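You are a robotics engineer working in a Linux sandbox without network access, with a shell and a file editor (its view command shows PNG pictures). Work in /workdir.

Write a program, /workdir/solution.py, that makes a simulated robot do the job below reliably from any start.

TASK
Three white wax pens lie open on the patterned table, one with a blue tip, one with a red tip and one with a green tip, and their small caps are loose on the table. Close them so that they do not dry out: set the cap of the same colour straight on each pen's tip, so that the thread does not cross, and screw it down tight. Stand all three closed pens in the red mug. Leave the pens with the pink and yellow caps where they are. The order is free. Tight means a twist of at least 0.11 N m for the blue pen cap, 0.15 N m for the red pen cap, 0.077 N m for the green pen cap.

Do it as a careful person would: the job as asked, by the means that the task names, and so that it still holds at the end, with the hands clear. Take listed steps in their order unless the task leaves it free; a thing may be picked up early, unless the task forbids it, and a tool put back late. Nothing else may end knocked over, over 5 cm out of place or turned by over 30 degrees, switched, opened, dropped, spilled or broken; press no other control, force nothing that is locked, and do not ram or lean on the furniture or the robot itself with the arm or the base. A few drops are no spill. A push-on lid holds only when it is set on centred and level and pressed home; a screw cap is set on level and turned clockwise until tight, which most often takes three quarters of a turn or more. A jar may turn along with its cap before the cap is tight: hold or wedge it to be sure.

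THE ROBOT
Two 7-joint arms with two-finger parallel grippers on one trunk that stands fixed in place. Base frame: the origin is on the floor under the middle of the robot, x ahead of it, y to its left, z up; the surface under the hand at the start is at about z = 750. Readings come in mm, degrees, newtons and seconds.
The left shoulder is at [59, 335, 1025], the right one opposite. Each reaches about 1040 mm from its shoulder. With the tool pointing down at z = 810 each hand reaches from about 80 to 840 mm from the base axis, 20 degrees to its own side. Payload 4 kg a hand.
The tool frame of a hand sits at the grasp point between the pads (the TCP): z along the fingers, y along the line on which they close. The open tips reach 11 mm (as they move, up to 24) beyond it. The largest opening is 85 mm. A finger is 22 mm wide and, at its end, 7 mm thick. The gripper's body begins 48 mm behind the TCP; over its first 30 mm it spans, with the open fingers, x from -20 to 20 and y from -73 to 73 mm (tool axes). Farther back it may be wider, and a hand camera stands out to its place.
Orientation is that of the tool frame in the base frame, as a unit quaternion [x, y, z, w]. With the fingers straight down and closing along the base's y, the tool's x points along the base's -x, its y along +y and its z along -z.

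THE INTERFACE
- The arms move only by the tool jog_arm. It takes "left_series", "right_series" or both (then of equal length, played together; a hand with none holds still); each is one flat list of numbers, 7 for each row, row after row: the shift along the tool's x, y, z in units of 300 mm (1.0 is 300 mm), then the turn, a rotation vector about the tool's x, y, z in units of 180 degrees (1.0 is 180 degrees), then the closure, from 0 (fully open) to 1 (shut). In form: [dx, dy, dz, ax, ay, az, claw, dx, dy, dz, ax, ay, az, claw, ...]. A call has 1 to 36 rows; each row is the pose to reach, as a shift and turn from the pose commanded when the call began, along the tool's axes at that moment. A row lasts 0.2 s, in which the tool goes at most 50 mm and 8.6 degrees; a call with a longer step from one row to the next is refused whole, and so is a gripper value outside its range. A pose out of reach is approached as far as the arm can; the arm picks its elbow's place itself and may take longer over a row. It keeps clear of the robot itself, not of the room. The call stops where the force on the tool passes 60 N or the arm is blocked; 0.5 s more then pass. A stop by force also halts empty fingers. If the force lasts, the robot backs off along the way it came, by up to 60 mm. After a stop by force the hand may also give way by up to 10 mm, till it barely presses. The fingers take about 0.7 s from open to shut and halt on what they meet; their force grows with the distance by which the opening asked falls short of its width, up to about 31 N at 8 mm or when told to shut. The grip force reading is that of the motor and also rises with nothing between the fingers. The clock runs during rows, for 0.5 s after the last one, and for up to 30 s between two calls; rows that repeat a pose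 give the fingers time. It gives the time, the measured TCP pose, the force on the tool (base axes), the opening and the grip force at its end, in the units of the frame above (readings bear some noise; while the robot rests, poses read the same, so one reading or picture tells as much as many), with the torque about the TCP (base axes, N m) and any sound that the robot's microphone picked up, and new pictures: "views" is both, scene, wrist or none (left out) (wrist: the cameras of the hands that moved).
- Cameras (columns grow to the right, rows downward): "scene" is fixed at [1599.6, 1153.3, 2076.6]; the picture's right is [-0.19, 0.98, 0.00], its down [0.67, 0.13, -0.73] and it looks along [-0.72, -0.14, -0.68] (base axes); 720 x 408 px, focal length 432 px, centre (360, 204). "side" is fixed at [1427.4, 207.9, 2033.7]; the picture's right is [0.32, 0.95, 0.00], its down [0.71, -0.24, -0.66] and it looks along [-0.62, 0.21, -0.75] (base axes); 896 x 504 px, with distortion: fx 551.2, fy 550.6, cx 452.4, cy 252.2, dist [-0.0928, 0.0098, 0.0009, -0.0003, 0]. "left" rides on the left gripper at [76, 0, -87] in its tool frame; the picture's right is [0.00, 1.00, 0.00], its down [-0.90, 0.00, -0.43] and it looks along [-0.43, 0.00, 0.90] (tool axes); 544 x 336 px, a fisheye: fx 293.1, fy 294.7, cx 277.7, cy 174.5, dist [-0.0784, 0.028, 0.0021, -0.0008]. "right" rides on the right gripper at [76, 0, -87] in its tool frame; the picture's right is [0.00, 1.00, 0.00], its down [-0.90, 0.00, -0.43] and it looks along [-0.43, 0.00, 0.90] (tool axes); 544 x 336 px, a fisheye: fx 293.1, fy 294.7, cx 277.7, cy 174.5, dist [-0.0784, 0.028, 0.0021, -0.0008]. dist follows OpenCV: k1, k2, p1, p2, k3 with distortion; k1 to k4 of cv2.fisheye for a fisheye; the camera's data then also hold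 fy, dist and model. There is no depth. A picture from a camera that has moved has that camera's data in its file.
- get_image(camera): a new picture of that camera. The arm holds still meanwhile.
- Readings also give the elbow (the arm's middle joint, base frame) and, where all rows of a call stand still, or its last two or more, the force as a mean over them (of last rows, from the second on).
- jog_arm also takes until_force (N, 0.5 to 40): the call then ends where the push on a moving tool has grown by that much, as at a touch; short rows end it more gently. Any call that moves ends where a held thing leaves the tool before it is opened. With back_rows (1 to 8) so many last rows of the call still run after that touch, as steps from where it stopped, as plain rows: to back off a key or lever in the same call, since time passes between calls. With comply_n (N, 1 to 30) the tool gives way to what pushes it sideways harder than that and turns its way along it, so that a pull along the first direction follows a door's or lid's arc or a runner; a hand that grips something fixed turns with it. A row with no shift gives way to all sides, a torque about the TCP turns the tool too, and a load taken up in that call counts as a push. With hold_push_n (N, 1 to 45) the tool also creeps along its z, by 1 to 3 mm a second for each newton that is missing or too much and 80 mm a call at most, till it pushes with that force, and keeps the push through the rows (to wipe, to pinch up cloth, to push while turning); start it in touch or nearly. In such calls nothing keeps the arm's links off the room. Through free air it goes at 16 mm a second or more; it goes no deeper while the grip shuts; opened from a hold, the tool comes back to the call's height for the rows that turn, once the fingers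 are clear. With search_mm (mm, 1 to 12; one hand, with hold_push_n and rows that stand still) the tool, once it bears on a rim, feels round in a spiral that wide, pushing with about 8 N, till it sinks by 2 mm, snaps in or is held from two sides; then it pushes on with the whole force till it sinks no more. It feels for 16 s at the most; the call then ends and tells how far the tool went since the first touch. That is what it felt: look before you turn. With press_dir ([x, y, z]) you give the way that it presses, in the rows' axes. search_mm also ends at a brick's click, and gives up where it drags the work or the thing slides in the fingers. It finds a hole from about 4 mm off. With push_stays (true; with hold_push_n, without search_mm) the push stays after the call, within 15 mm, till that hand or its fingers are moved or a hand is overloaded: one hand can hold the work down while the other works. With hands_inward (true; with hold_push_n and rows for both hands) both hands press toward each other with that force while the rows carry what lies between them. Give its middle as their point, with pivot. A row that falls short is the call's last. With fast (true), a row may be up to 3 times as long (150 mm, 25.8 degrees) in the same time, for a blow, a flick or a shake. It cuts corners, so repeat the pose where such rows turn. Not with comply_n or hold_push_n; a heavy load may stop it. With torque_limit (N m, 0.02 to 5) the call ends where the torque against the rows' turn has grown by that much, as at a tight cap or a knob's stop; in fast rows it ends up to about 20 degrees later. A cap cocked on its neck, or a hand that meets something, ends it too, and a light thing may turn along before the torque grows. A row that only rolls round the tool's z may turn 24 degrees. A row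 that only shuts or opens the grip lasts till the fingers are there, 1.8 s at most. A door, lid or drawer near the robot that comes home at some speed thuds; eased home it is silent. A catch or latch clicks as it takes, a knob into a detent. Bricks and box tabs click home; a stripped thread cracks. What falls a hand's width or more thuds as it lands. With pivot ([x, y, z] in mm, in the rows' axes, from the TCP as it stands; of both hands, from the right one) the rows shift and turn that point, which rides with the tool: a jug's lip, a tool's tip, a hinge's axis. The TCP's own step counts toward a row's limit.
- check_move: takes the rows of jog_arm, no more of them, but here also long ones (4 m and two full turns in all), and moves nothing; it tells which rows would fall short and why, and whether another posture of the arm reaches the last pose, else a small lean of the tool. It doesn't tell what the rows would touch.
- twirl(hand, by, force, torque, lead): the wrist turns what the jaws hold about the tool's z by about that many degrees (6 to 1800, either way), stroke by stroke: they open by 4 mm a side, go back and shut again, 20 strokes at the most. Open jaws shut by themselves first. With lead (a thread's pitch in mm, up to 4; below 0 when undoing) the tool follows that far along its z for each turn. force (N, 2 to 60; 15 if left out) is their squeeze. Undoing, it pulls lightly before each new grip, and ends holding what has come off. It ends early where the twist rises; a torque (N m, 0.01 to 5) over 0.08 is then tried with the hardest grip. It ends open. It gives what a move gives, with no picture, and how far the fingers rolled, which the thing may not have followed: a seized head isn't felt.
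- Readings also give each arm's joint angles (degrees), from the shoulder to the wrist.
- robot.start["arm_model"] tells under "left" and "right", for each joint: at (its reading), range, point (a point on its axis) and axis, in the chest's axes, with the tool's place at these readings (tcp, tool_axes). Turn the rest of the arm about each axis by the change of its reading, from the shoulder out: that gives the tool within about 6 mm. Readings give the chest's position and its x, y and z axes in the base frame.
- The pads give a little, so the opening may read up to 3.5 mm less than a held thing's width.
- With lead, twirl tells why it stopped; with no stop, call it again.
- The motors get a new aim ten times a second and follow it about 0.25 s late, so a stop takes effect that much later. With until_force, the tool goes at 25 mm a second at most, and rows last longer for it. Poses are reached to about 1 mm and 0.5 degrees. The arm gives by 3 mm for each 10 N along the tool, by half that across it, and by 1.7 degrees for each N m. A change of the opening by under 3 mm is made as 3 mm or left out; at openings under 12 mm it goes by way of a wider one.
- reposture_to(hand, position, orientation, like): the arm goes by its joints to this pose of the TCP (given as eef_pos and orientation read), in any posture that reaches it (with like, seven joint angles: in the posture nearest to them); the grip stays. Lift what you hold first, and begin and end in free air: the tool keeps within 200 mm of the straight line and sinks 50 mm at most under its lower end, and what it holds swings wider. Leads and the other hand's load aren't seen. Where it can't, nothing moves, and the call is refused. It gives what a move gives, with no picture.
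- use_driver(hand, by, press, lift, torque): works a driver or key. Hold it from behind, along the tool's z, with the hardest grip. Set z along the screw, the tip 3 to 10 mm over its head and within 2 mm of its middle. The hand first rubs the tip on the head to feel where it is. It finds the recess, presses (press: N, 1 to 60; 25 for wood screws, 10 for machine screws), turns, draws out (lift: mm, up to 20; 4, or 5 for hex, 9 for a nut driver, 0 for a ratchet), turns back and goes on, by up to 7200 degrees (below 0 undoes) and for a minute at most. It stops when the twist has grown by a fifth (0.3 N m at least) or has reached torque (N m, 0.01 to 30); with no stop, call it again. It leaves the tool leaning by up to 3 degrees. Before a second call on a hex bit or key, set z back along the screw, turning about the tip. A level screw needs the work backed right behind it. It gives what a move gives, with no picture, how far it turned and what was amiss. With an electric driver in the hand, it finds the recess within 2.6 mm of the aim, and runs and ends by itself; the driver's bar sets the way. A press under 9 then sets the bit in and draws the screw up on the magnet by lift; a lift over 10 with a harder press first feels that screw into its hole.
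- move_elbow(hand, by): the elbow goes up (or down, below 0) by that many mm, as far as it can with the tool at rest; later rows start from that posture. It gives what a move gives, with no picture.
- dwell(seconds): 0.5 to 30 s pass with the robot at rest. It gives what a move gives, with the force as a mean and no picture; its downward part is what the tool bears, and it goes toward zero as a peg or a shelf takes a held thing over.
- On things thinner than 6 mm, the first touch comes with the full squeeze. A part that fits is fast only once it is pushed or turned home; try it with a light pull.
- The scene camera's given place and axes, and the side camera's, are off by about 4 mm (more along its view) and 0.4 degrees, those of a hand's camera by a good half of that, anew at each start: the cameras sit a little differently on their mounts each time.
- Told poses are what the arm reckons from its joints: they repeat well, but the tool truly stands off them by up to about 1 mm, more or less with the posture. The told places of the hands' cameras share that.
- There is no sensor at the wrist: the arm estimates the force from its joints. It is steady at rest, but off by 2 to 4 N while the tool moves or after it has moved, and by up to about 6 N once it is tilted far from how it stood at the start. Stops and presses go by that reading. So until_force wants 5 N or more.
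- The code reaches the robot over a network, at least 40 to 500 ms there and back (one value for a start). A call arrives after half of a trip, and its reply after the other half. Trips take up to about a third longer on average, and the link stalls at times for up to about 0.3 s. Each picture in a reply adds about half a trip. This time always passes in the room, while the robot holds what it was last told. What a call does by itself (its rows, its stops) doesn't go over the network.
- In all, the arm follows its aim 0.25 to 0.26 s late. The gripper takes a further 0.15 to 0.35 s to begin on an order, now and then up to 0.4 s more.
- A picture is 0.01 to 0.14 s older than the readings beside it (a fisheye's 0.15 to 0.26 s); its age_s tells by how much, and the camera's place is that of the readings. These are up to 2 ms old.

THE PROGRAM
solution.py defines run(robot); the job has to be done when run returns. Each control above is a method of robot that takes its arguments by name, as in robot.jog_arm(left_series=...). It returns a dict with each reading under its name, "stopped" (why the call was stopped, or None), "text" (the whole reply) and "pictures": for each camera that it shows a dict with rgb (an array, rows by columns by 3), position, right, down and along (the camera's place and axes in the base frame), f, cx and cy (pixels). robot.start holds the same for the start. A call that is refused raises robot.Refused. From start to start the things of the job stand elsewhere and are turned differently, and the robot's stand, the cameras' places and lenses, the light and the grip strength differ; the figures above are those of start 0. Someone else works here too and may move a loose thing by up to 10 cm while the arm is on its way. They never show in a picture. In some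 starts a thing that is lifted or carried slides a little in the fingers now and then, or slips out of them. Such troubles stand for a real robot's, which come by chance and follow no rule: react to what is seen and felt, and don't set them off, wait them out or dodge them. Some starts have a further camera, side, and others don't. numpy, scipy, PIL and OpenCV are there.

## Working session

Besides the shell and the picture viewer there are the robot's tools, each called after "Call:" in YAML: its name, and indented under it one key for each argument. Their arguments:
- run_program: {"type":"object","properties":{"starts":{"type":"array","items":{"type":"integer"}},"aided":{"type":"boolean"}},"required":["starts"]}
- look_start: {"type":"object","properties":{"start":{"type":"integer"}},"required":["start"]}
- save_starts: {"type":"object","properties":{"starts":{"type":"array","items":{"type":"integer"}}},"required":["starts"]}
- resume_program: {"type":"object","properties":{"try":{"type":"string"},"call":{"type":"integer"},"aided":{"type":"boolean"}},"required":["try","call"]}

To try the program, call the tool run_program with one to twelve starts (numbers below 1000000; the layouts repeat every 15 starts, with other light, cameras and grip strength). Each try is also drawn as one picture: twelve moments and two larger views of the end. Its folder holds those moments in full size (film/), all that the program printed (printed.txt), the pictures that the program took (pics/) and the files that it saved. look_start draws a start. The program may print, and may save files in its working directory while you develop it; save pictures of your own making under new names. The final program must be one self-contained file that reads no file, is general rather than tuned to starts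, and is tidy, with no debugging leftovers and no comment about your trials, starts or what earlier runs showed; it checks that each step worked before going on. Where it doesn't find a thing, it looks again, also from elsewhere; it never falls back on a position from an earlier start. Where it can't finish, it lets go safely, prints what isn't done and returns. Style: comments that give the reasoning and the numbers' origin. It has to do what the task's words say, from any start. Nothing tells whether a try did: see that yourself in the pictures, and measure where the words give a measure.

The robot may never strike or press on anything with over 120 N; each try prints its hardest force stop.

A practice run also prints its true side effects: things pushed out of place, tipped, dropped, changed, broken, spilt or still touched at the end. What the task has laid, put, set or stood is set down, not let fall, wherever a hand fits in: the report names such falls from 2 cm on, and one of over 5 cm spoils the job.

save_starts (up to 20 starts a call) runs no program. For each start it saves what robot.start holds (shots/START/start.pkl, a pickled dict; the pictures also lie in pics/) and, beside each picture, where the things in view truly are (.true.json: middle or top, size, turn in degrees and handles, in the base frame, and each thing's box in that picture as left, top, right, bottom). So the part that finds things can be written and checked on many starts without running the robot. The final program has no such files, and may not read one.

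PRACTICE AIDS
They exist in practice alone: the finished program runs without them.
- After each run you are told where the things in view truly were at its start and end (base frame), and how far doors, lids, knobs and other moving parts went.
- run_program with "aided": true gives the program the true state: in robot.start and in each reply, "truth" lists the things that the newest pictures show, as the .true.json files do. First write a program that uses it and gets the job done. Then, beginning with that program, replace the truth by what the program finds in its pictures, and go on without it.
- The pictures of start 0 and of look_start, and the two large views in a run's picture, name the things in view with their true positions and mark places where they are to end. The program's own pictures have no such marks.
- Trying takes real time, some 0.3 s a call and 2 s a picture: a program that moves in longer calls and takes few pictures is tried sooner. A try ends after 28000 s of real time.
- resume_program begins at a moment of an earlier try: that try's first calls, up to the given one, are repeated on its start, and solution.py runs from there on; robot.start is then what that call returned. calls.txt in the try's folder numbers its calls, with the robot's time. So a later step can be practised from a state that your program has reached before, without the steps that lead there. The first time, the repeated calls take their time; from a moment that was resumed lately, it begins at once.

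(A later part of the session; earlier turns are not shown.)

```bash
cd /workdir && ls -dt runs/*|head -4; cut -c1-230 runs/011_start0/printed.txt | head -170
```

```text
runs/011_start7
runs/011_start0
runs/010_start7
runs/007_start0
      see green cap [412.3 -68.1 764. ] axis [0.0, 0.0, 1.0] m 0.95
      see green open pen [437.1  33.2 761. ] axis [-1.0, -0.06, 0.0] m 0.94
      see blue cap [617.1 -88.5 764. ] axis [0.0, 0.0, 1.0] m 0.96
      see red cap [411.2 129.9 764. ] axis [0.0, 0.0, 1.0] m 0.97
      see red open pen [435.5 230.4 761. ] axis [-1.0, -0.01, 0.0] m 0.97
      see green open pen [436.2  27.6 761. ] axis [-1.0, 0.05, 0.0] m 0.93
      see green cap [411.  -70.3 764. ] axis [0.0, 0.0, 1.0] m 1.00
      see blue cap [615.2 -90.7 764. ] axis [0.0, 0.0, 1.0] m 0.99
      see red cap [411.  129.2 764. ] axis [0.0, 0.0, 1.0] m 0.95
  [1] 4.7 reposture_to l [ 389.9  329.4 1010.3] op 85.2 85.2 F [ 0.2 -1.   0.9] [-48  12 -57 106  11  68 158] like [-49  12 -58 106  11  68 158]
  [2] picture left
      see green cap [411.8 -70.9 761. ] axis [-0.25, 0.97, 0.0] m 0.94 ERR [ 1.8 -0.9 -3. ] yaw -90.0 tilt 0
      see green open pen [436.3  34.3 761. ] axis [-1.0, -0.1, 0.0] m 0.90 ERR [1.3 4.3 0. ] yaw -90.0 tilt 90
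      see red cap [410.6 130.2 764. ] axis [0.0, 0.0, 1.0] m 0.99 ERR [0.6 0.2 0. ] yaw -90.0 tilt 0
      see red open pen [435.8 229.7 761. ] axis [-1.0, 0.01, 0.0] m 0.99 ERR [ 0.8 -0.3  0. ] yaw -90.0 tilt 90
  [3] 7.2 reposture_to r [ 390.3 -330.4 1010.1] op 85.2 85.2 F [ 0.6 -2.4  0.3] [-50  12 -57 106  10  67 159] like [-49  12 -58 106  11  68 158]
  [4] picture right
      see green cap [411.  -70.1 764. ] axis [0.0, 0.0, 1.0] m 0.99 ERR [ 1.  -0.1  0. ] yaw -90.0 tilt 0
      see green open pen [436.2  29.5 761. ] axis [-1.0, -0.01, 0.0] m 0.93 ERR [ 1.2 -0.5  0. ] yaw -90.0 tilt 90
      see blue cap [616.1 -90.2 764. ] axis [0.0, 0.0, 1.0] m 0.93 ERR [ 1.1 -0.2  0. ] yaw -90.0 tilt 0
      see red mug [ 388.8 -205.4  845. ] axis [0.0, 0.0, 1.0] m 0.84 ERR [ 0.8  0.6 88. ] yaw -106.0 tilt None
== fetch_pen ['green'] {} cpu 4 real 16
  [5] 12.0 reposture_to l [449.7  29.5 945. ] op 85.2 85.2 F [-0.5  0.5 -0.1] [ 22  32 -25  85  14  66 130] like [ 22  32 -25  85  14  66 130]
  [6] picture left
      see green cap [411.  -69.6 764. ] axis [0.0, 0.0, 1.0] m 0.97 ERR [1.  0.4 0. ] yaw -90.0 tilt 0
      see green open pen [435.5  30.1 761. ] axis [-1.0, 0.0, 0.0] m 0.97 ERR [0.5 0.1 0. ] yaw -90.0 tilt 90
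      see red mug [ 388.7 -206.   845. ] axis [0.0, 0.0, 1.0] m 0.95 ERR [ 0.7 -0.  88. ] yaw -106.0 tilt None
      see red cap [409.9 129.9 764. ] axis [0.0, 0.0, 1.0] m 0.99 ERR [-0.1 -0.1  0. ] yaw -90.0 tilt 0
      see red open pen [434.9 229.6 761. ] axis [-1.0, 0.01, 0.0] m 0.97 ERR [-0.1 -0.4  0. ] yaw -90.0 tilt 90
  [7] 14.8 jog_arm l [449.5  29.5 945.2] op 40.4 85.2 F [-0.1  0.4  0.1] [ 22  32 -25  85  14  66 130]
  [8] 16.6 jog_arm l [449.7  30.5 831.1] op 40.4 85.2 F [-0.2 -0.3  0.5] [ 23  41 -23  94  20  49 126]
  [9] picture left
      see green cap [410.6 -69.2 764. ] axis [0.0, 0.0, 1.0] m 0.98 ERR [0.6 0.8 0. ] yaw -90.0 tilt 0
      see green open pen [435.5  30.  761. ] axis [-1.0, 0.01, 0.0] m 0.95 ERR [0.5 0.  0. ] yaw -90.0 tilt 90
      see red cap [410.  130.2 764. ] axis [0.0, 0.0, 1.0] m 0.99 ERR [0.  0.2 0. ] yaw -90.0 tilt 0
  [10] 18.3 jog_arm l [448.4  29.  811.2] op 40.4 85.2 F [-1.3  0.4 -0.3] [ 24  43 -22  95  20  47 126]
  [11] 20.7 jog_arm l [449.   30.8 776.4] op 40.4 85.2 F [-0.6  0.7  0.6] [ 25  46 -20  96  21  42 125]
  [12] 22.3 jog_arm l [449.   30.8 776.5] op 21.6 85.2 F [-0.7  0.7  0.5] [ 25  46 -20  96  21  42 125]
  [13] 23.9 jog_arm l [449.   29.6 880.5] op 21.6 85.2 F [0.1 0.1 0.1] [ 23  37 -24  91  18  56 128]
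  [14] 28.2 reposture_to l [479.9 160.6 880.1] op 21.6 85.2 F [ 0.5  1.1 -1.6] [  5  33 -25  99  16  52  58] like [  5  33 -25  99  17  52  58]
  [15] 31.6 jog_arm l [480.  161.3 879.3] op 21.6 85.2 F [-1.8 -1.7  3. ] [-53  93 -64  96 -14  54 122]
== fetch_cap ['green'] {} cpu 5 real 57
  [16] 36.0 reposture_to r [410.7 -69.1 945. ] op 21.6 85.2 F [ 0.  -1.2  0.5] [ 18  26 -26  96  12  61  87] like [ 19  25 -25  96  12  61  87]
  [17] picture right
      see green cap [410.3 -70.5 764. ] axis [0.0, 0.0, 1.0] m 0.97 ERR [ 0.3 -0.5  0. ] yaw -90.0 tilt 0
      see red mug [ 387.7 -207.8  845. ] axis [0.0, 0.0, 1.0] m 0.94 ERR [-0.3 -1.8 88. ] yaw -106.0 tilt None
  [18] 38.2 jog_arm r [410.8 -68.8 945.3] op 21.6 40.0 F [ 0.3 -1.2  0.2] [ 19  26 -26  96  12  61  87]
  [19] 40.0 jog_arm r [409.8 -70.5 837.5] op 21.6 40.0 F [-0.6 -1.7 -0.2] [ 21  34 -22 105  18  43  82]
  [20] picture right
      see green cap [409.7 -70.2 764. ] axis [0.0, 0.0, 1.0] m 0.98 ERR [-0.3 -0.2  0. ] yaw -90.0 tilt 0
  [21] 41.5 jog_arm r [410.6 -70.5 817.9] op 21.6 40.0 F [-0.2 -2.4  0.6] [ 22  37 -21 106  20  41  81]
  [22] 43.9 jog_arm r [409.3 -70.1 783.3] op 21.6 40.0 F [ 0.6 -1.1  1.2] [ 23  40 -20 108  22  36  79]
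  [23] 45.5 jog_arm r [409.3 -70.1 783.3] op 21.6 22.3 F [ 0.5 -1.1  1.1] [ 23  40 -20 108  22  36  79]
  [24] 47.1 jog_arm r [410.  -69.6 879.8] op 21.6 22.3 F [-1.3 -2.8 -0.3] [ 20  31 -24 102  15  50  84]
== set_cap_on ['green'] {} cpu 6 real 94
  [25] picture left
      load True green open pen [478.6 144.5 892.8] axis [-0.0, -0.01, 1.0] m 0.97 ERR [-0.4 -0.5 -0.2] yaw 10.0 tilt 0 in hand [-42.    0.   16.5] [89.6 -0.   0.4]
  [26] picture right
      load True green cap [409.7 -69.2 861.4] axis [-0.03, 0.03, 1.0] m 0.96 ERR [-0.3  0.8  0.4] yaw -90.0 tilt 0 in hand [-0.3 -0.  32.4] [  2.7   0.  -87.3]
  [27] 49.3 jog_arm r [ 409.9  -69.3 1011.6] op 21.6 22.3 F [-1.  -2.2  0.5] [ 17  22 -27  89  10  72  89]
  [28] 51.9 reposture_to r [ 479.5   42.6 1011. ] op 21.6 22.3 F [-0.2 -2.1  0.4] [ 29  40 -26  58  14  86 125] like [ 29  40 -25  58  13  86 125]
  [29] 53.5 jog_arm l [479.2  60.  880.1] op 21.6 22.3 F [-2.  -0.6  2.4] [-43  96 -68 100 -16  40 123]
  [30] 55.1 jog_arm r [479.1  42.8 988.9] op 21.6 22.3 F [-0.8 -1.1  0.8] [ 28  41 -26  62  14  82 124]
  [31] picture left
  [32] picture right
      sight green open pen [478.5  43.9 892.3] axis [0.01, -0.0, 1.0] m 1.00 ERR [ 0.5 -0.1 -1.7] yaw 10.0 tilt 0 in hand [-43.3  -0.1  16.2] [89.5 -0.5  0.1]
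      sight green cap [479.3  43.1 968.5] axis [0.04, -0.01, 1.0] m 0.98 ERR [ 0.3  0.1 -1.5] yaw -50.0 tilt 3 in hand [-1.3  0.  34.4] [  0.7   0.2 -89.3]
   mouth 118.0: high -0.25 off 0.56 tilt 1.6
  [33] 57.5 jog_arm r [478.1  43.3 972.5] op 21.6 22.3 F [-0.2 -1.2 -0.3] [ 29  40 -26  65  16  78 123]
  [34] picture left
  [35] picture right
      sight green open pen [478.3  43.6 892. ] axis [0.01, 0.0, 1.0] m 1.00 ERR [ 0.3 -0.4 -2. ] yaw 10.0 tilt 0 in hand [-43.6  -0.1  16.8] [89.6 -0.4 -0.2]
      sight green cap [479.4  43.3 951.7] axis [0.01, -0.0, 1.0] m 0.97 ERR [ 0.4 -0.7 -1.3] yaw -50.0 tilt 1 in hand [-1.7 -0.  34.8] [  0.5   0.1 -89.5]
   mouth 101.0: high 0.23 off 0.77 tilt 0.4
  [36] 59.3 jog_arm r [477.3  44.2 971.4] op 21.6 22.3 F [-0.1 -1.4  0.6] [ 29  41 -26  65  16  78 122]
  [37] picture left
  [38] picture right
      sight green open pen [478.5  44.1 892.1] axis [0.0, -0.01, 1.0] m 1.00 ERR [ 0.5  0.1 -1.9] yaw 10.0 tilt 0 in hand [-43.5  -0.4  15.4] [89.3 -0.3  0.6]
      sight green cap [478.3  44.1 950.9] axis [0.0, 0.01, 1.0] m 0.98 ERR [ 0.3  0.1 -1.1] yaw -50.0 tilt 1 in hand [-1.5 -0.  34.5] [  0.6   0.2 -89.4]
   mouth 101.0: high -0.69 off 0.60 tilt 0.9
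  [39] 61.6 jog_arm r [478.4  43.4 966.1] op 21.6 22.3 F [-0.5 -1.6  0.5] [ 28  41 -26  66  16  77 123]
  [40] picture left
  [41] picture right
      sight green open pen [478.1  43.7 893.1] axis [0.01, 0.01, 1.0] m 1.00 ERR [ 0.1 -0.3 -0.9] yaw 10.0 tilt 0 in hand [-42.5   0.1  17.1] [89.2 -0.3 -0.7]
      sight green cap [478.9  43.4 946.1] axis [0.0, -0.0, 1.0] m 0.97 ERR [-0.1  0.4 -0.9] yaw -50.0 tilt 1 in hand [-1.  -0.2 33.9] [  0.8   0.3 -89.1]
   mouth 94.5: high 0.01 off 0.93 tilt 0.8
  [42] 64.0 jog_arm r [478.2  44.3 959. ] op 21.6 22.3 F [ 1.2 -2.1  1.8] [ 29  42 -26  66  16  77 123]
  [43] picture left
  [44] picture right
      sight green open pen [477.6  43.5 893.8] axis [0.01, 0.02, 1.0] m 1.00 ERR [-0.4 -0.5  0.8] yaw 10.0 tilt 0 in hand [-41.3   0.4  18.1] [88.5 -0.3 -1.4]
      sight green cap [477.8  43.9 939.8] axis [-0.0, 0.02, 1.0] m 0.98 ERR [-0.2 -0.1 -0.2] yaw -50.0 tilt 1 in hand [-0.5 -0.5 33.2] [  1.7   0.9 -88.1]
   mouth 87.3: high 0.23 off 0.69 tilt 0.8
  [45] 68.3 jog_arm r [477.7  44.4 958.3] op 21.6 22.3 F [ 0.7 -2.7  2.7] [39 39 -5 68  3 74 41]
  [46] 69.8 jog_arm r [477.5  44.6 957.5] op 21.6 40.0 F [ 0.1 -1.8  0.3] [39 39 -5 68  3 74 41]
== tighten ['green'] {} cpu 8 real 165
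  [47] picture left
  [48] picture right
      sight green open pen [477.5  43.5 894.3] axis [0.0, 0.02, 1.0] m 1.00 ERR [-0.5 -0.5  0.3] yaw 10.0 tilt 0 in hand [-41.4   0.4  17.7] [88.9 -0.1 -1.1]
      sight green cap [477.6  43.2 939.2] axis [0.0, 0.01, 1.0] m 0.97 ERR [-0.4 -0.8 -0.8] yaw -141.0 tilt 0 in hand [-1.7  0.6 32.3] [  0.8  -0.6 -89. ]
  [49] 71.7 jog_arm r [477.5  44.9 958.5] op 21.6 40.0 F [-0.5  0.7 -0.5] [40 39 -5 67  4 75 41]
   closed 86.38765419619165 0.3366411657530963
  [50] 86.3 twirl r [476.8  43.9 958. ] op 21.6 34.0 F [-1.3 -0.5  0.6] [ 49  39  14  68  -9  75 -37] fingers rolled: 72.0 strokes: 3 stopped: the twist at the wrist rose to the torque asked for
  [51] 87.9 jog_arm r [476.8  43.9 958. ] op 21.6 40.0 F [-1.3 -0.6  0.6] [ 49  39  14  68  -9  75 -37]
  [52] 89.3 jog_arm r [ 476.8   44.6 1018.5] op 21.6 40.0 F [-0.6 -1.5 -0.4] [ 49  37  14  60  -8  85 -38]
  [53] 93.7 reposture_to r [ 478.2   46.1 1018.4] op 21.6 40.0 F [-0.7 -1.6  0.6] [ 31  39 -24  58  15  86  34] like [ 31  39 -25  58  16  86  33]
  [54] 95.6 jog_arm r [477.4  44.4 958.1] op 21.6 40.0 F [-0.2 -1.1  1.7] [ 31  41 -23  66  16  77  32]
  [55] picture left
  [56] picture right
      sight green open pen [477.6  43.1 894.6] axis [0.0, 0.02, 1.0] m 1.00 ERR [-0.4 -0.9  0.6] yaw 10.0 tilt 0 in hand [-41.1   0.4  18.2] [88.7 -0.1 -1.3]
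      sight green cap [477.6  43.2 938.7] axis [0.01, 0.02, 1.0] m 0.97 ERR [-0.4 -0.8 -0.3] yaw 131.0 tilt 0 in hand [-0.8  0.2 33.4] [  0.2   0.3 -89.6]
  [57] 97.5 jog_arm r [478.   44.9 957.9] op 21.6 40.0 F [-0.1 -1.3  1.1] [ 31  41 -23  66  16  77  32]
   closed 85.57580761520877 0.30801090459423247
  [58] 99.6 jog_arm r [477.8  44.9 958. ] op 21.6 22.3 F [-1.3 -1.2  1.6] [ 31  41 -23  66  16  77  32]
  [59] 101.4 jog_arm l [479.4  59.9 880.3] op 60.4 22.3 F [-2.  -1.1  3.9] [-43  96 -68 100 -16  40 123]
  [60] 103.2 jog_arm l [492.  199.1 880.5] op 60.4 22.3 F [-2.1 -2.4  3.7] [-55  92 -64  91 -12  61 120]
== stand_in_mug ['green'] {} cpu 9 real 234
  [61] 104.6 jog_arm r [ 478.3   44.3 1010.9] op 60.4 22.3 F [ 1.7 -1.8  1. ] [ 31  39 -23  59  16  85  34]
  [62] 109.9 reposture_to r [ 387.7  -72.6 1010. ] op 60.4 22.3 F [-0.9  0.1  0. ] [ 18  19 -27  93   9  70 123] like [ 20  19 -25  93   8  70 124]
  [63] picture right
      see red mug [ 388.3 -207.1  845. ] axis [0.0, 0.0, 1.0] m 0.85 ERR [ 0.3 -1.1 88. ] yaw -106.0 tilt None
      see red cap [410.3 129.2 764. ] axis [0.0, 0.0, 1.0] m 1.00 ERR [ 0.3 -0.8  0. ] yaw -90.0 tilt 0
      see red open pen [435.6 227.9 761. ] axis [-1.0, 0.02, 0.0] m 0.94 ERR [ 0.6 -2.1  0. ] yaw -90.0 tilt 90
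   in mug [ 388.3 -207.1  750. ] {}
  [64] picture right
      load True green closed pen [388.3 -72.6 946.2] axis [-0.02, 0.0, 1.0] m 0.96 ERR [0.3 0.4 0.2] yaw 95.0 tilt 1 in hand [ -1.7  -0.  119.3] [  1.1   0.  -88.9]
  [65] 112.7 jog_arm r [ 376.2 -200.5 1011.2] op 60.4 22.3 F [-0.7 -1.3 -0.3] [  4   9 -20 104   2  68 125]
  [66] 116.2 jog_arm r [ 377.2 -200.3  949.4] op 60.4 22.1 F [ 0.3 -0.6 -0.4] [  4  13 -20 112   4  56 123]
  [67] 120.2 jog_arm r [ 371.1 -197.2  877.3] op 60.4 22.1 F [-0.1 -1.1  2.3] [  7  20 -19 120   8  42 118] stopped in row 17 (right hand): the force on the tool changed by as much as was asked; the commanded pose now lies on the 
  [68] picture right
   foot [ 370.6 -197.   757.9] True teal 0.0
  [69] 121.9 jog_arm r [ 371.1 -197.2  877.3] op 60.4 31.9 F [-0.7 -0.8  1.7] [  7  20 -19 120   8  42 118]
  [70] 123.7 jog_arm r [ 371.2 -196.9  907.3] op 60.4 31.9 F [-1.1  0.4 -0.8] [  6  17 -20 117   7  48 120]
  [71] 125.3 jog_arm r [ 370.8 -197.3 1010.2] op 60.4 31.9 F [-0.2 -0.4  0.1] [  3   8 -22 105   2  68 124]
== fetch_pen ['blue'] {} cpu 10 real 285
  [72] 128.4 reposture_to r [ 390.2 -329.3 1010. ] op 60.4 31.9 F [ 0.2 -0.1  0.2] [-48  12 -57 106  10  68 158] like [-49  12 -58 106  11  68 158]
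  [73] 129.8 jog_arm l [492.4 199.3 945.7] op 60.4 31.9 F [-0.8 -2.3  1.4] [-56  86 -68  94 -15  61 116]
  [74] 134.1 reposture_to l [ 520.2   -0.5 1009.5] op 60.4 31.9 F [0.5 1.  0.3] [ 24  40 -26  59  16  84 119] like [ 24  40 -25  60  16  84 120]
  [75] picture left
      see blue cap [615.8 -89.1 764. ] axis [0.0, 0.0, 1.0] m 0.98 ERR [0.8 0.9 0. ] yaw -90.0 tilt 0
      see red open pen [435.8 230.2 761. ] axis [-1.0, -0.01, 0.0] m 0.98 ERR [0.8 0.2 0. ] yaw -90.0 tilt 90
      see red cap [410.9 130.3 764. ] axis [0.0, 0.0, 1.0] m 0.99 ERR [0.9 0.3 0. ] yaw -90.0 tilt 0
  [76] 136.5 reposture_to l [ 519.4  160.6 1009.9] op 60.4 31.9 F [-1.2 -1.1 -0.2] [  4  29 -26  78  12  76 135] like [  5  29 -25  78  12  76 135]
  [77] picture left
      see blue cap [615.4 -86.9 764. ] axis [0.0, 0.0, 1.0] m 0.97 ERR [0.4 3.1 0. ] yaw -90.0 tilt 0
      see red open pen [433.1 232.  761. ] axis [-1.0, -0.01, 0.0] m 0.93 ERR [-1.9  2.   0. ] yaw -90.0 tilt 90
      see red cap [409.8 131.6 764. ] axis [0.0, 0.0, 1.0] m 1.00 ERR [-0.2  1.6  0. ] yaw -90.0 tilt 0
  [78] 139.9 reposture_to l [ 659.8  160.  1009.3] op 60.4 31.9 F [-1.5 -0.5  0.3] [  8  50 -24  40  18  93  96] like [  8  49 -25  40  19  93  96]
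  [79] picture left
      see red open pen [434.9 230.8 761. ] axis [-1.0, -0.0, 0.0] m 0.98 ERR [-0.1  0.8  0. ] yaw -90.0 tilt 90
  [80] 143.1 reposture_to l [ 380.    -0.4 1009.8] op 60.4 31.9 F [-0.7  0.2  0. ] [ 28  25 -26  84  12  74 109] like [ 29  25 -25  85  11  73 110]
  [81] picture left
      see blue open pen [689.   78.2 761. ] axis [0.28, -0.96, 0.0] m 0.80 ERR [-60.   15.2   0. ] yaw 110.0 tilt 90
      see red mug [ 389.4 -206.4  845. ] axis [0.0, 0.0, 1.0] m 0.91 ERR [ 1.4 -0.4 88. ] yaw -106.0 tilt None
      see red open pen [434.8 229.8 761. ] axis [-1.0, 0.01, 0.0] m 0.97 ERR [-0.2 -0.2  0. ] yaw -90.0 tilt 90
      see red cap [409.6 130.2 764. ] axis [0.0, 0.0, 1.0] m 1.00 ERR [-0.4  0.2  0. ] yaw -90.0 tilt 0
  [82] 147.9 reposture_to l [685.   91.3 944.1] op 60.4 31.9 F [-1.1  0.6 -1.4] [ 15  59 -25  31  21  92  46] like [ 15  59 -25  31  21  92  46]
  [83] picture left
      see blue open pen [749.  64. 761.] axis [0.94, 0.34, 0.0] m 0.96 ERR [-0.  1.  0.] yaw 110.0 tilt 90
      see red cap [409.2 129.9 764. ] axis [0.0, 0.0, 1.0] m 0.94 ERR [-0.8 -0.1  0. ] yaw -90.0 tilt 0
  [84] 154.3 reposture_to l [699.4  45.7 944.7] op 60.4 31.9 F [ 0.6 -0.2 -0.3] [ 21  56 -23  39  29  81 -56] like [ 21  56 -25  39  31  81 -57]
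  [85] picture left
      see blue open pen [750.5  63.7 761. ] axis [0.94, 0.34, 0.0] m 0.96 ERR [1.5 0.7 0. ] yaw 110.0 tilt 90
  [86] 156.8 jog_arm l [699.4  45.7 944.7] op 40.4 31.9 F [ 0.6 -0.1 -0.6] [ 21  56 -23  39  29  81 -56]
  [87] 158.6 jog_arm l [724.1  54.6 831.7] op 40.4 31.9 F [-0.2 -0.5 -0.6] [ 19  63 -21  44  30  68 -58]
  [88] picture left
      see blue open pen [749.4  63.5 761. ] axis [0.94, 0.35, 0.0] m 0.97 ERR [0.4 0.5 0. ] yaw 110.0 tilt 90
  [89] 160.2 jog_arm l [726.4  54.5 811.6] op 40.4 31.9 F [-0.8  0.3 -0.4] [ 20  65 -20  44  30  66 -58]
  [90] 162.6 jog_arm l [733.5  57.3 778.2] op 40.4 31.9 F [-0.7  0.8 -0.1] [ 20  68 -20  44  30  64 -58]
  [91] 164.4 jog_arm l [733.6  57.3 778.3] op 21.6 31.9 F [-1.4 -0.2  0.5] [ 19  68 -20  44  30  64 -58]
  [92] 166.0 jog_arm l [733.8  57.9 880.1] op 21.6 31.9 F [-0.5 -0.2  0.8] [ 20  63 -22  37  29  76 -54]
```

```bash
cd /workdir && for s in 0 7; do echo START $s; grep -E "^==|mouth|closed |twirl|foot|in mug|^the|^\{|load" runs/011_start$s/printed.txt | cut -c1-250; done; ls runs/011_start7 | head -100 | tr '\n' ' '
```

```text
START 0
== fetch_pen ['green'] {} cpu 4 real 16
== fetch_cap ['green'] {} cpu 5 real 57
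== set_cap_on ['green'] {} cpu 6 real 94
      load True green open pen [478.6 144.5 892.8] axis [-0.0, -0.01, 1.0] m 0.97 ERR [-0.4 -0.5 -0.2] yaw 10.0 tilt 0 in hand [-42.    0.   16.5] [89.6 -0.   0.4]
      load True green cap [409.7 -69.2 861.4] axis [-0.03, 0.03, 1.0] m 0.96 ERR [-0.3  0.8  0.4] yaw -90.0 tilt 0 in hand [-0.3 -0.  32.4] [  2.7   0.  -87.3]
   mouth 118.0: high -0.25 off 0.56 tilt 1.6
   mouth 101.0: high 0.23 off 0.77 tilt 0.4
   mouth 101.0: high -0.69 off 0.60 tilt 0.9
   mouth 94.5: high 0.01 off 0.93 tilt 0.8
   mouth 87.3: high 0.23 off 0.69 tilt 0.8
== tighten ['green'] {} cpu 8 real 165
   closed 86.38765419619165 0.3366411657530963
  [50] 86.3 twirl r [476.8  43.9 958. ] op 21.6 34.0 F [-1.3 -0.5  0.6] [ 49  39  14  68  -9  75 -37] fingers rolled: 72.0 strokes: 3 stopped: the twist at the wrist rose to the torque asked for
   closed 85.57580761520877 0.30801090459423247
== stand_in_mug ['green'] {} cpu 9 real 234
   in mug [ 388.3 -207.1  750. ] {}
      load True green closed pen [388.3 -72.6 946.2] axis [-0.02, 0.0, 1.0] m 0.96 ERR [0.3 0.4 0.2] yaw 95.0 tilt 1 in hand [ -1.7  -0.  119.3] [  1.1   0.  -88.9]
   foot [ 370.6 -197.   757.9] True teal 0.0
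== fetch_pen ['blue'] {} cpu 10 real 285
== fetch_cap ['blue'] {} cpu 13 real 374
== set_cap_on ['blue'] {} cpu 14 real 401
      load True blue open pen [478.2 121.6 892.2] axis [-0.02, -0.22, 0.98] m 0.98 ERR [ 0.2 -0.4 -0.8] yaw 9.0 tilt 12 in hand [-41.3   0.    9.3] [77.4 -0.  12.6]
      load True blue cap [613.2 -89.8 863.9] axis [-0.09, 0.02, 1.0] m 0.99 ERR [-1.8  0.2  1.9] yaw -90.0 tilt 1 in hand [ 0.7 -0.  31.1] [  5.2   0.  -84.8]
   mouth 118.0: high -1.35 off 0.55 tilt 4.4
   mouth 101.0: high 0.54 off 0.55 tilt 1.1
   mouth 94.5: high -1.48 off 0.15 tilt 1.9
   mouth 87.3: high 0.26 off 0.28 tilt 1.0
== tighten ['blue'] {} cpu 16 real 465
   closed 86.74725374837791 1.7774954811768349
  [126] 226.7 twirl r [476.9  28.7 956.1] op 21.6 33.1 F [-1.5  0.2 -0.7] [ 48  33  19  81 -20  64 -33] fingers rolled: 73.0 strokes: 3 stopped: the twist at the wrist rose to the torque asked for
   closed 86.29405313691329 1.096132326133275
== stand_in_mug ['blue'] {} cpu 17 real 538
   in mug [ 388.8 -208.6  750. ] {'green': array([-19.7,  10.2, 105. ])}
      load True blue closed pen [390.  -71.7 945.6] axis [0.01, -0.0, 1.0] m 0.99 ERR [ 0.   0.3 -0.4] yaw 94.0 tilt 1 in hand [ -0.1  -0.  120.2] [ -0.5   0.  -89.5]
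   foot [ 388.6 -229.2  756.3] False teal 0.0
== fetch_pen ['red'] {} cpu 17 real 587
== fetch_cap ['red'] {} cpu 19 real 626
== set_cap_on ['red'] {} cpu 19 real 654
      load True red open pen [478.8 343.3 893. ] axis [0.0, 0.01, 1.0] m 0.99 ERR [-0.2 -1.7 -0. ] yaw 10.0 tilt 0 in hand [-41.7   0.   18.1] [89.3 -0.  -0.7]
      load True red cap [409.  130.3 862.5] axis [-0.0, 0.04, 1.0] m 0.95 ERR [0.  0.3 0.5] yaw -90.0 tilt 1 in hand [ 0.5  0.  32. ] [  2.3  -0.  -87.7]
   mouth 118.0: high 0.05 off 0.56 tilt 2.4
   mouth 101.0: high 0.10 off 0.79 tilt 1.2
   mouth 101.0: high -0.26 off 0.22 tilt 0.4
   mouth 94.5: high -0.68 off 0.58 tilt 2.2
   mouth 87.3: high 0.15 off 0.32 tilt 2.2
== tighten ['red'] {} cpu 21 real 734
   closed 86.49509437345209 3.0700275291419348
  [194] 347.5 twirl r [478.1  45.8 957.2] op 21.6 33.1 F [ 1.3 -0.2  0.4] [ 50  40  15  66  -9  77 -42] fingers rolled: 72.0 strokes: 3 stopped: the twist at the wrist rose to the torque asked for
   closed 85.27624249385946 0.5749277677303688
== stand_in_mug ['red'] {} cpu 22 real 800
   in mug [ 389.  -208.4  750. ] {'green': array([-20.3,  10.5, 105. ]), 'blue': array([ -1.4, -14.7, 105. ])}
      load True red closed pen [389.7 -73.8 946.9] axis [-0.05, 0.01, 1.0] m 0.97 ERR [ 0.7 -0.8  1.9] yaw 94.0 tilt 2 in hand [ -3.3  -0.  118.7] [  2.4   0.  -87.6]
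   foot [ 403.8 -191.4  758.6] True teal 0.0
   in mug [ 389.1 -208.4  750. ] {'green': array([-20.3,  10.6, 105. ]), 'blue': array([ -1.4, -14.2, 105. ]), 'red': array([ 14. ,  16.7, 105. ])}
{'green': 'in the mug', 'blue': 'in the mug', 'red': 'in the mug'}
START 7
== fetch_pen ['green'] {} cpu 3 real 34
== fetch_cap ['green'] {} cpu 4 real 81
== set_cap_on ['green'] {} cpu 5 real 117
      load True green open pen [479.1  92.4 893.6] axis [0.0, 0.0, 1.0] m 0.98 ERR [ 0.1 -1.6 -0.4] yaw 11.0 tilt 1 in hand [-41.9  -0.   17.5] [89.6 -0.  -0.4]
      load True green cap [ 459.3 -119.6  861.4] axis [-0.04, 0.02, 1.0] m 0.97 ERR [-0.7  0.4  0.4] yaw -90.0 tilt 0 in hand [ 0.   0.  32.5] [  2.5  -0.  -87.5]
   mouth 118.0: high -0.11 off 0.02 tilt 2.1
   mouth 101.0: high -0.14 off 1.13 tilt 0.7
   mouth 101.0: high -0.55 off 0.02 tilt 0.4
   mouth 94.5: high -0.01 off 0.21 tilt 2.4
   mouth 87.3: high 0.49 off 0.10 tilt 1.6
== tighten ['green'] {} cpu 8 real 203
   closed 86.2876461449276 3.3584464292468024
  [50] 116.7 twirl r [478.4  46.2 956.9] op 21.6 33.2 F [-0.3 -0.6  0.4] [ 50  40  15  66  -9  77 -37] fingers rolled: 72.0 strokes: 3 stopped: the twist at the wrist rose to the torque asked for
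   closed 85.298022908924 2.8193778491664276
== stand_in_mug ['green'] {} cpu 9 real 279
   in mug [ 477.  -366.5  750. ] {}
      load True green closed pen [ 477.9 -231.8  947.1] axis [-0.05, 0.01, 1.0] m 0.96 ERR [1.9 0.2 1.1] yaw 95.0 tilt 2 in hand [ -3.4  -0.  118.3] [  2.7   0.  -87.3]
   foot [ 461.  -356.3  759.1] True teal 0.0
== fetch_pen ['blue'] {} cpu 9 real 332
== fetch_cap ['blue'] {} cpu 12 real 411
== set_cap_on ['blue'] {} cpu 12 real 442
      load True blue open pen [477.8  66.2 891.8] axis [-0.04, -0.43, 0.9] m 0.97 ERR [-0.2  0.2 -0.2] yaw 9.0 tilt 24 in hand [-37.9  -0.   -0.7] [64.4  0.  25.6]
      load True blue cap [ 663.7 -139.1  862.6] axis [-0.06, 0.03, 1.0] m 0.99 ERR [-1.3  0.9  1.6] yaw -90.0 tilt 0 in hand [ 0.7  0.  31.5] [  3.9  -0.  -86.1]
   mouth 118.0: high -1.60 off 1.46 tilt 2.9
   mouth 101.0: high -0.17 off 0.67 tilt 1.1
   mouth 101.0: high 0.51 off 0.47 tilt 0.7
   mouth 94.5: high -0.97 off 0.63 tilt 1.1
   mouth 87.3: high 0.24 off 0.58 tilt 2.0
== tighten ['blue'] {} cpu 15 real 528
   closed 86.55486732449006 0.7549863203734809
  [124] 278.4 twirl r [476.4  12.4 952.2] op 21.6 34.1 F [ 0.5 -0.9  0.7] [ 40  28  16  92 -32  54 -15] fingers rolled: 72.0 strokes: 3 stopped: the twist at the wrist rose to the torque asked for
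   closed 85.72232483271904 0.36588026394431344
== stand_in_mug ['blue'] {} cpu 16 real 602
   in mug [ 476.3 -366.1  750. ] {'green': array([-19.4,  11.1, 105. ])}
      load True blue closed pen [ 477.9 -231.6  949.2] axis [-0.09, 0.02, 1.0] m 0.99 ERR [ 1.9 -0.6  5.2] yaw 94.0 tilt 2 in hand [ -6.4   0.  116.2] [  5.4  -0.  -84.6]
   foot [ 476.8 -387.2  762.4] True teal 0.0
== fetch_pen ['red'] {} cpu 16 real 659
== fetch_cap ['red'] {} cpu 17 real 704
== set_cap_on ['red'] {} cpu 17 real 737
      load True red open pen [478.8 293.1 894.5] axis [0.0, 0.02, 1.0] m 1.00 ERR [-0.2 -0.9  0.5] yaw 11.0 tilt 0 in hand [-41.6   0.   17.7] [89. -0. -1.]
      load True red cap [459.5  79.9 860.8] axis [0.01, 0.01, 1.0] m 0.94 ERR [ 0.5 -0.1 -0.2] yaw -90.0 tilt 0 in hand [ 0.  -0.  33.6] [  0.8  -0.  -89.2]
   mouth 118.0: high 0.68 off 1.36 tilt 2.0
   mouth 101.0: high -0.21 off 0.98 tilt 1.3
   mouth 101.0: high -0.44 off 0.09 tilt 0.8
   mouth 94.5: high 0.61 off 0.29 tilt 3.1
   mouth 87.3: high 0.76 off 0.42 tilt 2.9
== tighten ['red'] {} cpu 20 real 828
   closed 86.13450895685118 2.810464399626931
  [192] 424.8 twirl r [478.3  45.1 957.7] op 21.6 32.8 F [ 0.2 -0.5 -0.1] [ 50  39  15  67  -9  76 -39] fingers rolled: 72.0 strokes: 3 stopped: the twist at the wrist rose to the torque asked for
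   closed 85.17524493375016 3.3803463216611003
== stand_in_mug ['red'] {} cpu 21 real 898
   in mug [ 476.1 -366.1  750. ] {'green': array([-19.5,  11.7, 105. ]), 'blue': array([  2.4, -10.1, 105. ])}
      load True red closed pen [ 478.  -231.2  947.5] axis [-0.06, 0.01, 1.0] m 0.97 ERR [ 2.  -0.2  2.5] yaw 96.0 tilt 2 in hand [ -4.9  -0.  118.1] [  3.6   0.  -86.4]
   foot [ 487.4 -349.7  777.5] True teal 0.0
the red pen met something on its way into the mug
== back_off [] {} cpu 21 real 945
== stand_in_mug ['red'] {} cpu 21 real 958
   in mug [ 478.5 -364.6  750. ] {'green': array([-19.8,  11.6, 105. ]), 'blue': array([  1.6, -11. , 105. ])}
      load True red closed pen [ 478.  -231.4  948.9] axis [-0.09, 0.02, 1.0] m 0.97 ERR [ 2.  -0.4  3.9] yaw 95.0 tilt 1 in hand [ -7.4  -0.  116.3] [  5.6   0.  -84.4]
   foot [ 493.3 -362.3  847.3] True teal 0.0
the red pen met something on its way into the mug
== back_off [] {} cpu 21 real 992
== stand_in_mug ['red'] {} cpu 21 real 1002
   in mug [ 477.6 -365.1  750. ] {'green': array([-19.2,  12.2, 105. ]), 'blue': array([  2.4, -10.4, 105. ])}
      load True red closed pen [ 480.3 -230.5  949.6] axis [-0.11, 0.02, 0.99] m 0.97 ERR [ 1.3 -0.5  4.6] yaw 96.0 tilt 1 in hand [ -8.   -0.  115.1] [  6.4   0.  -83.6]
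   foot [ 465.7 -371.6  876.8] True teal 0.0
the red pen met something on its way into the mug
== back_off [] {} cpu 22 real 1035
== stand_in_mug ['red'] {} cpu 22 real 1041
   in mug [ 477.8 -365.   750. ] {'green': array([-19.3,  12.2, 105. ]), 'blue': array([  2. , -10.6, 105. ])}
      load True red closed pen [ 479.  -230.2  951.1] axis [-0.12, 0.02, 0.99] m 0.96 ERR [ 1.  -0.2  5.1] yaw 95.0 tilt 1 in hand [ -8.4  -0.  114.2] [  7.   0. -83.]
   foot [ 476.8 -351.2  877.5] True teal 0.0
the red pen met something on its way into the mug
== back_off [] {} cpu 22 real 1069
== stand_in_mug ['red'] {} cpu 22 real 1077
   in mug [ 478.  -363.9  750. ] {'green': array([-19.5,  11.8, 105. ]), 'blue': array([  2. , -10.6, 105. ])}
      load True red closed pen [ 479.8 -229.7  949.8] axis [-0.11, 0.02, 0.99] m 0.96 ERR [1.8 0.3 4.8] yaw 95.0 tilt 1 in hand [ -7.7  -0.  115.1] [  6.3   0.  -83.7]
   foot [ 490.2 -371.3  877.1] True teal 0.0
the red pen met something on its way into the mug
   in mug [ 478.1 -364.2  750. ] {'green': array([-19.7,  11.6, 105. ]), 'blue': array([  1.5, -10.8, 105. ])}
{'green': 'in the mug', 'blue': 'in the mug', 'red': 'tight'}
calls.txt film film.png p002.pkl p004.pkl p006.pkl p009.pkl p017.pkl p020.pkl p025.pkl p026.pkl p031.pkl p032.pkl p034.pkl p035.pkl p037.pkl p038.pkl p040.pkl p041.pkl p043.pkl p044.pkl p047.pkl p048.pkl p055.pkl p056.pkl p063.pkl p064.pkl p068.pkl p074.pkl p076.pkl p078.pkl p080.pkl p083.pkl p091.pkl p094.pkl p099.pkl p100.pkl p105.pkl p106.pkl p108.pkl p109.pkl p111.pkl p112.pkl p114.pkl p115.pkl p117.pkl p118.pkl p121.pkl p122.pkl p129.pkl p130.pkl p137.pkl p138.pkl p142.pkl p148.pkl p151.pkl p159.pkl p162.pkl p167.pkl p168.pkl p173.pkl p174.pkl p176.pkl p177.pkl p179.pkl p180.pkl p182.pkl p183.pkl p185.pkl p186.pkl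 p189.pkl p190.pkl p197.pkl p198.pkl p205.pkl p206.pkl p210.pkl p217.pkl p218.pkl p221.pkl p226.pkl p227.pkl p230.pkl p235.pkl p236.pkl p239.pkl p244.pkl p245.pkl p248.pkl p253.pkl pics printed.txt solution.py 
```

View /workdir/runs/011_start7/film.png

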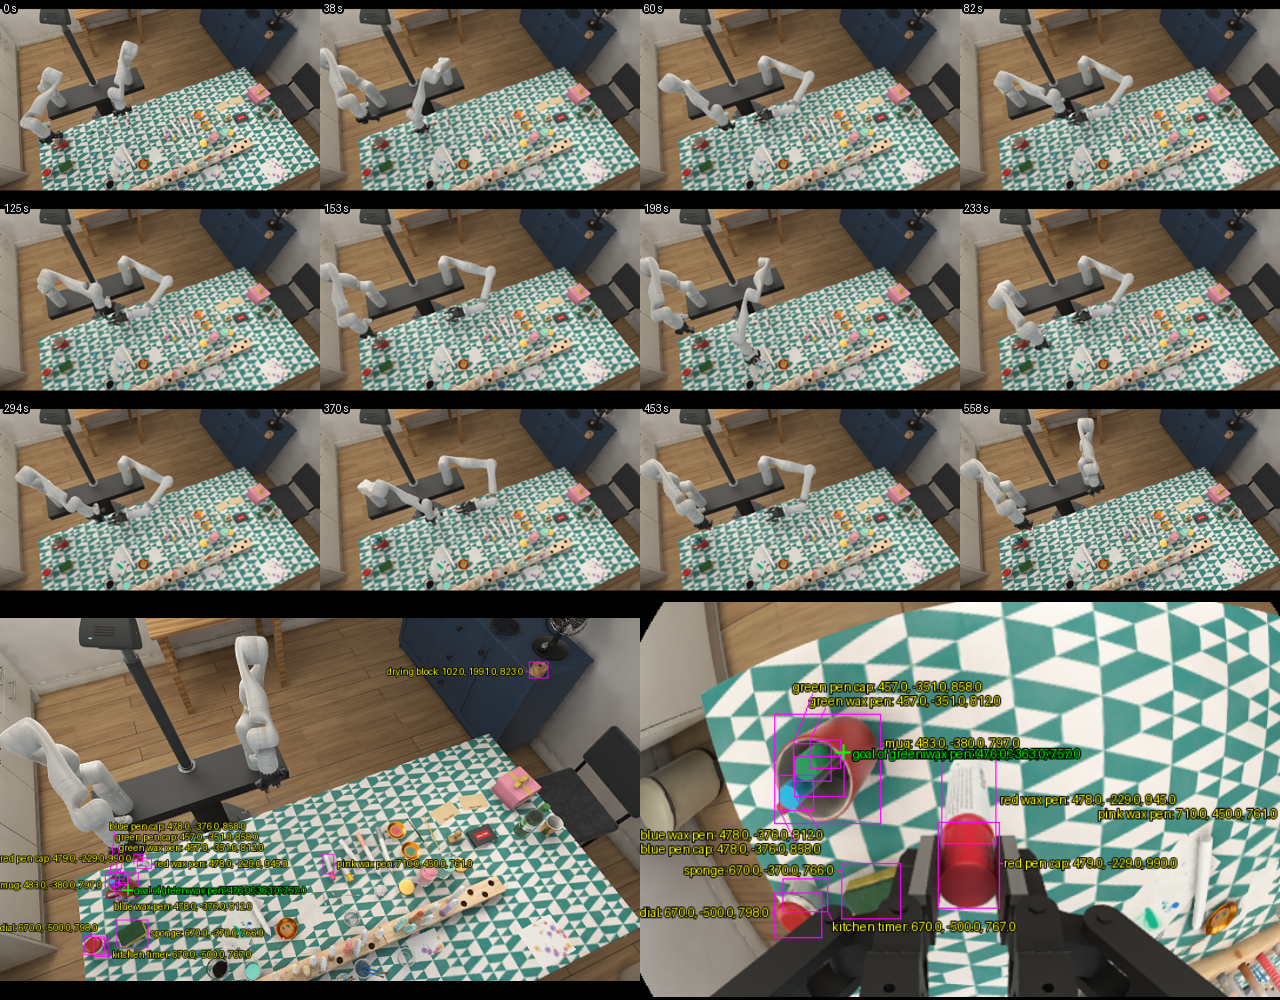

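```bash
cd /workdir && cat dev/mp.py; python3 dev/mp.py /workdir/v/a.png 3 1 runs/011_start7/p129.pkl runs/011_start7/p130.pkl runs/011_start7/p137.pkl runs/011_start7/p138.pkl runs/011_start7/p142.pkl runs/011_start7/p205.pkl runs/011_start7/p210.pkl runs/011_start7/p221.pkl runs/011_start7/p253.pkl
```

```text
# montage of pickled pictures: mp.py out cols scale file[:cam]...
import sys,pickle,numpy as np,cv2,os
out,cols,sc=sys.argv[1],int(sys.argv[2]),float(sys.argv[3]); ims=[]
for f in sys.argv[4:]:
    f,_,cam=f.partition(':'); d=pickle.load(open(f,'rb'))
    for c,p in d['pictures'].items():
        if (cam and c!=cam) or c not in('left','right'): continue
        im=cv2.resize(np.array(p['rgb'])[:,:,::-1].astype('uint8'),None,fx=sc,fy=sc,interpolation=cv2.INTER_CUBIC)
        cv2.putText(im,os.path.basename(f)[:-4]+' '+c,(3,14),0,.45,(0,255,255),1); ims.append(im)
while len(ims)%cols: ims.append(ims[0]*0)
cv2.imwrite(out,np.vstack([np.hstack(ims[i:i+cols]) for i in range(0,len(ims),cols)]))
```

View /workdir/v/a.png

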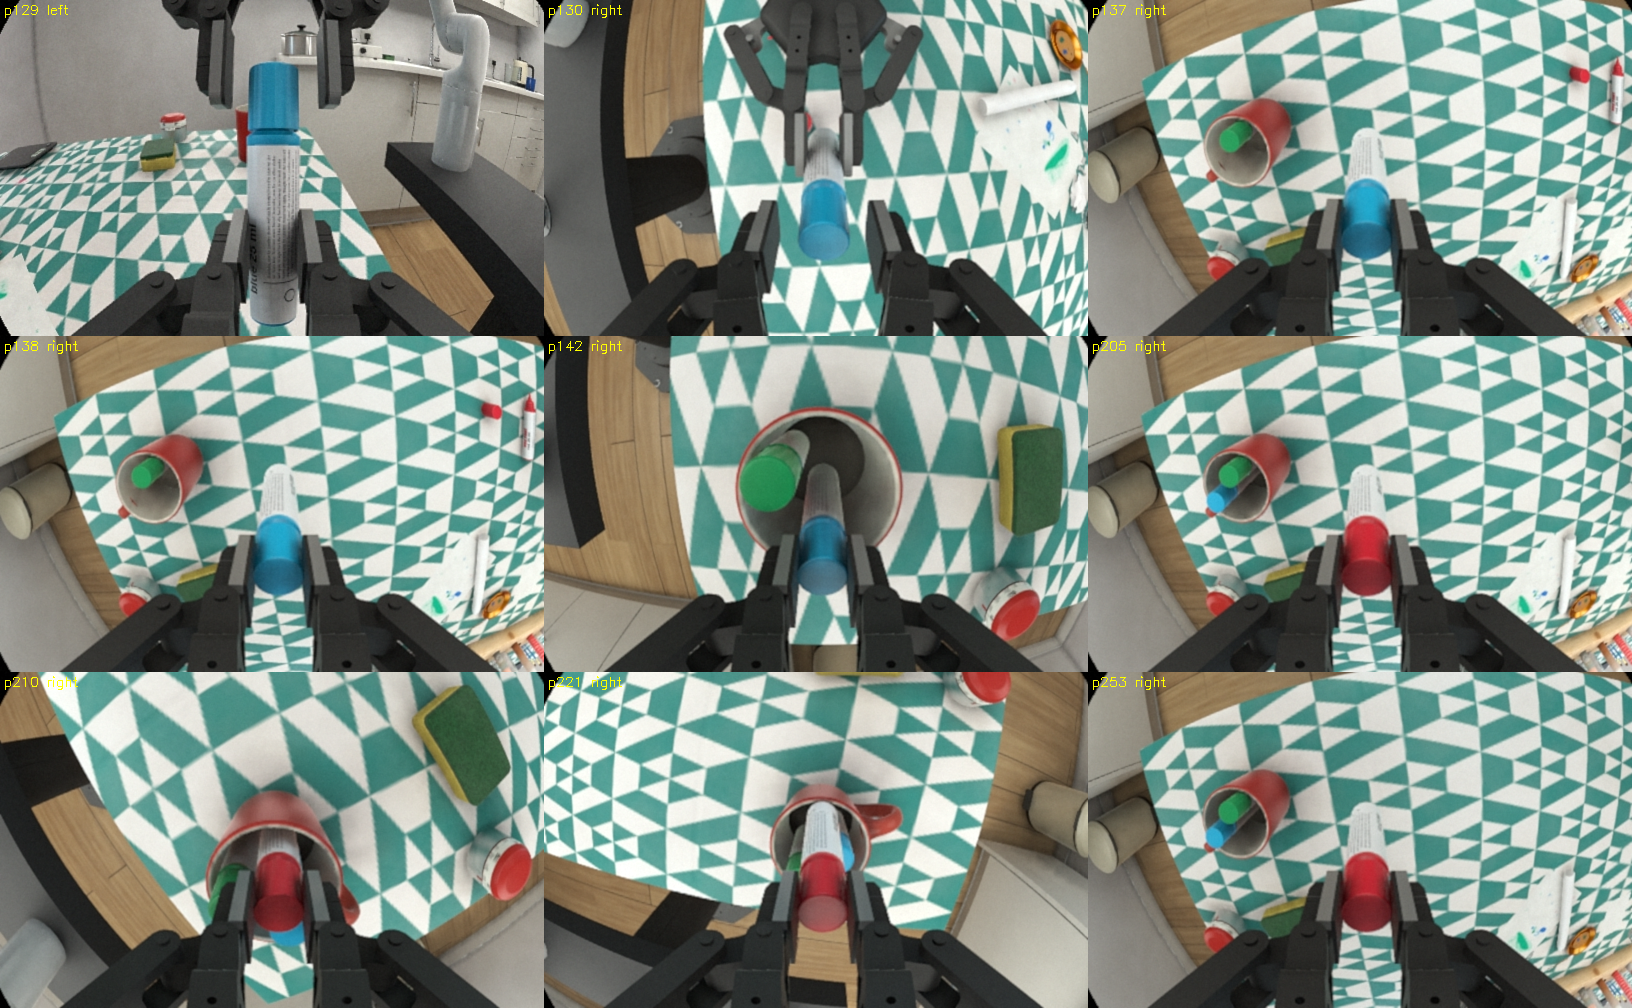

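```bash
cd /workdir && python3 dev/mp.py /workdir/v/a.png 3 1 runs/011_start0/p{002,004,075,077,079,081}.pkl
```

```text
(no output)
```

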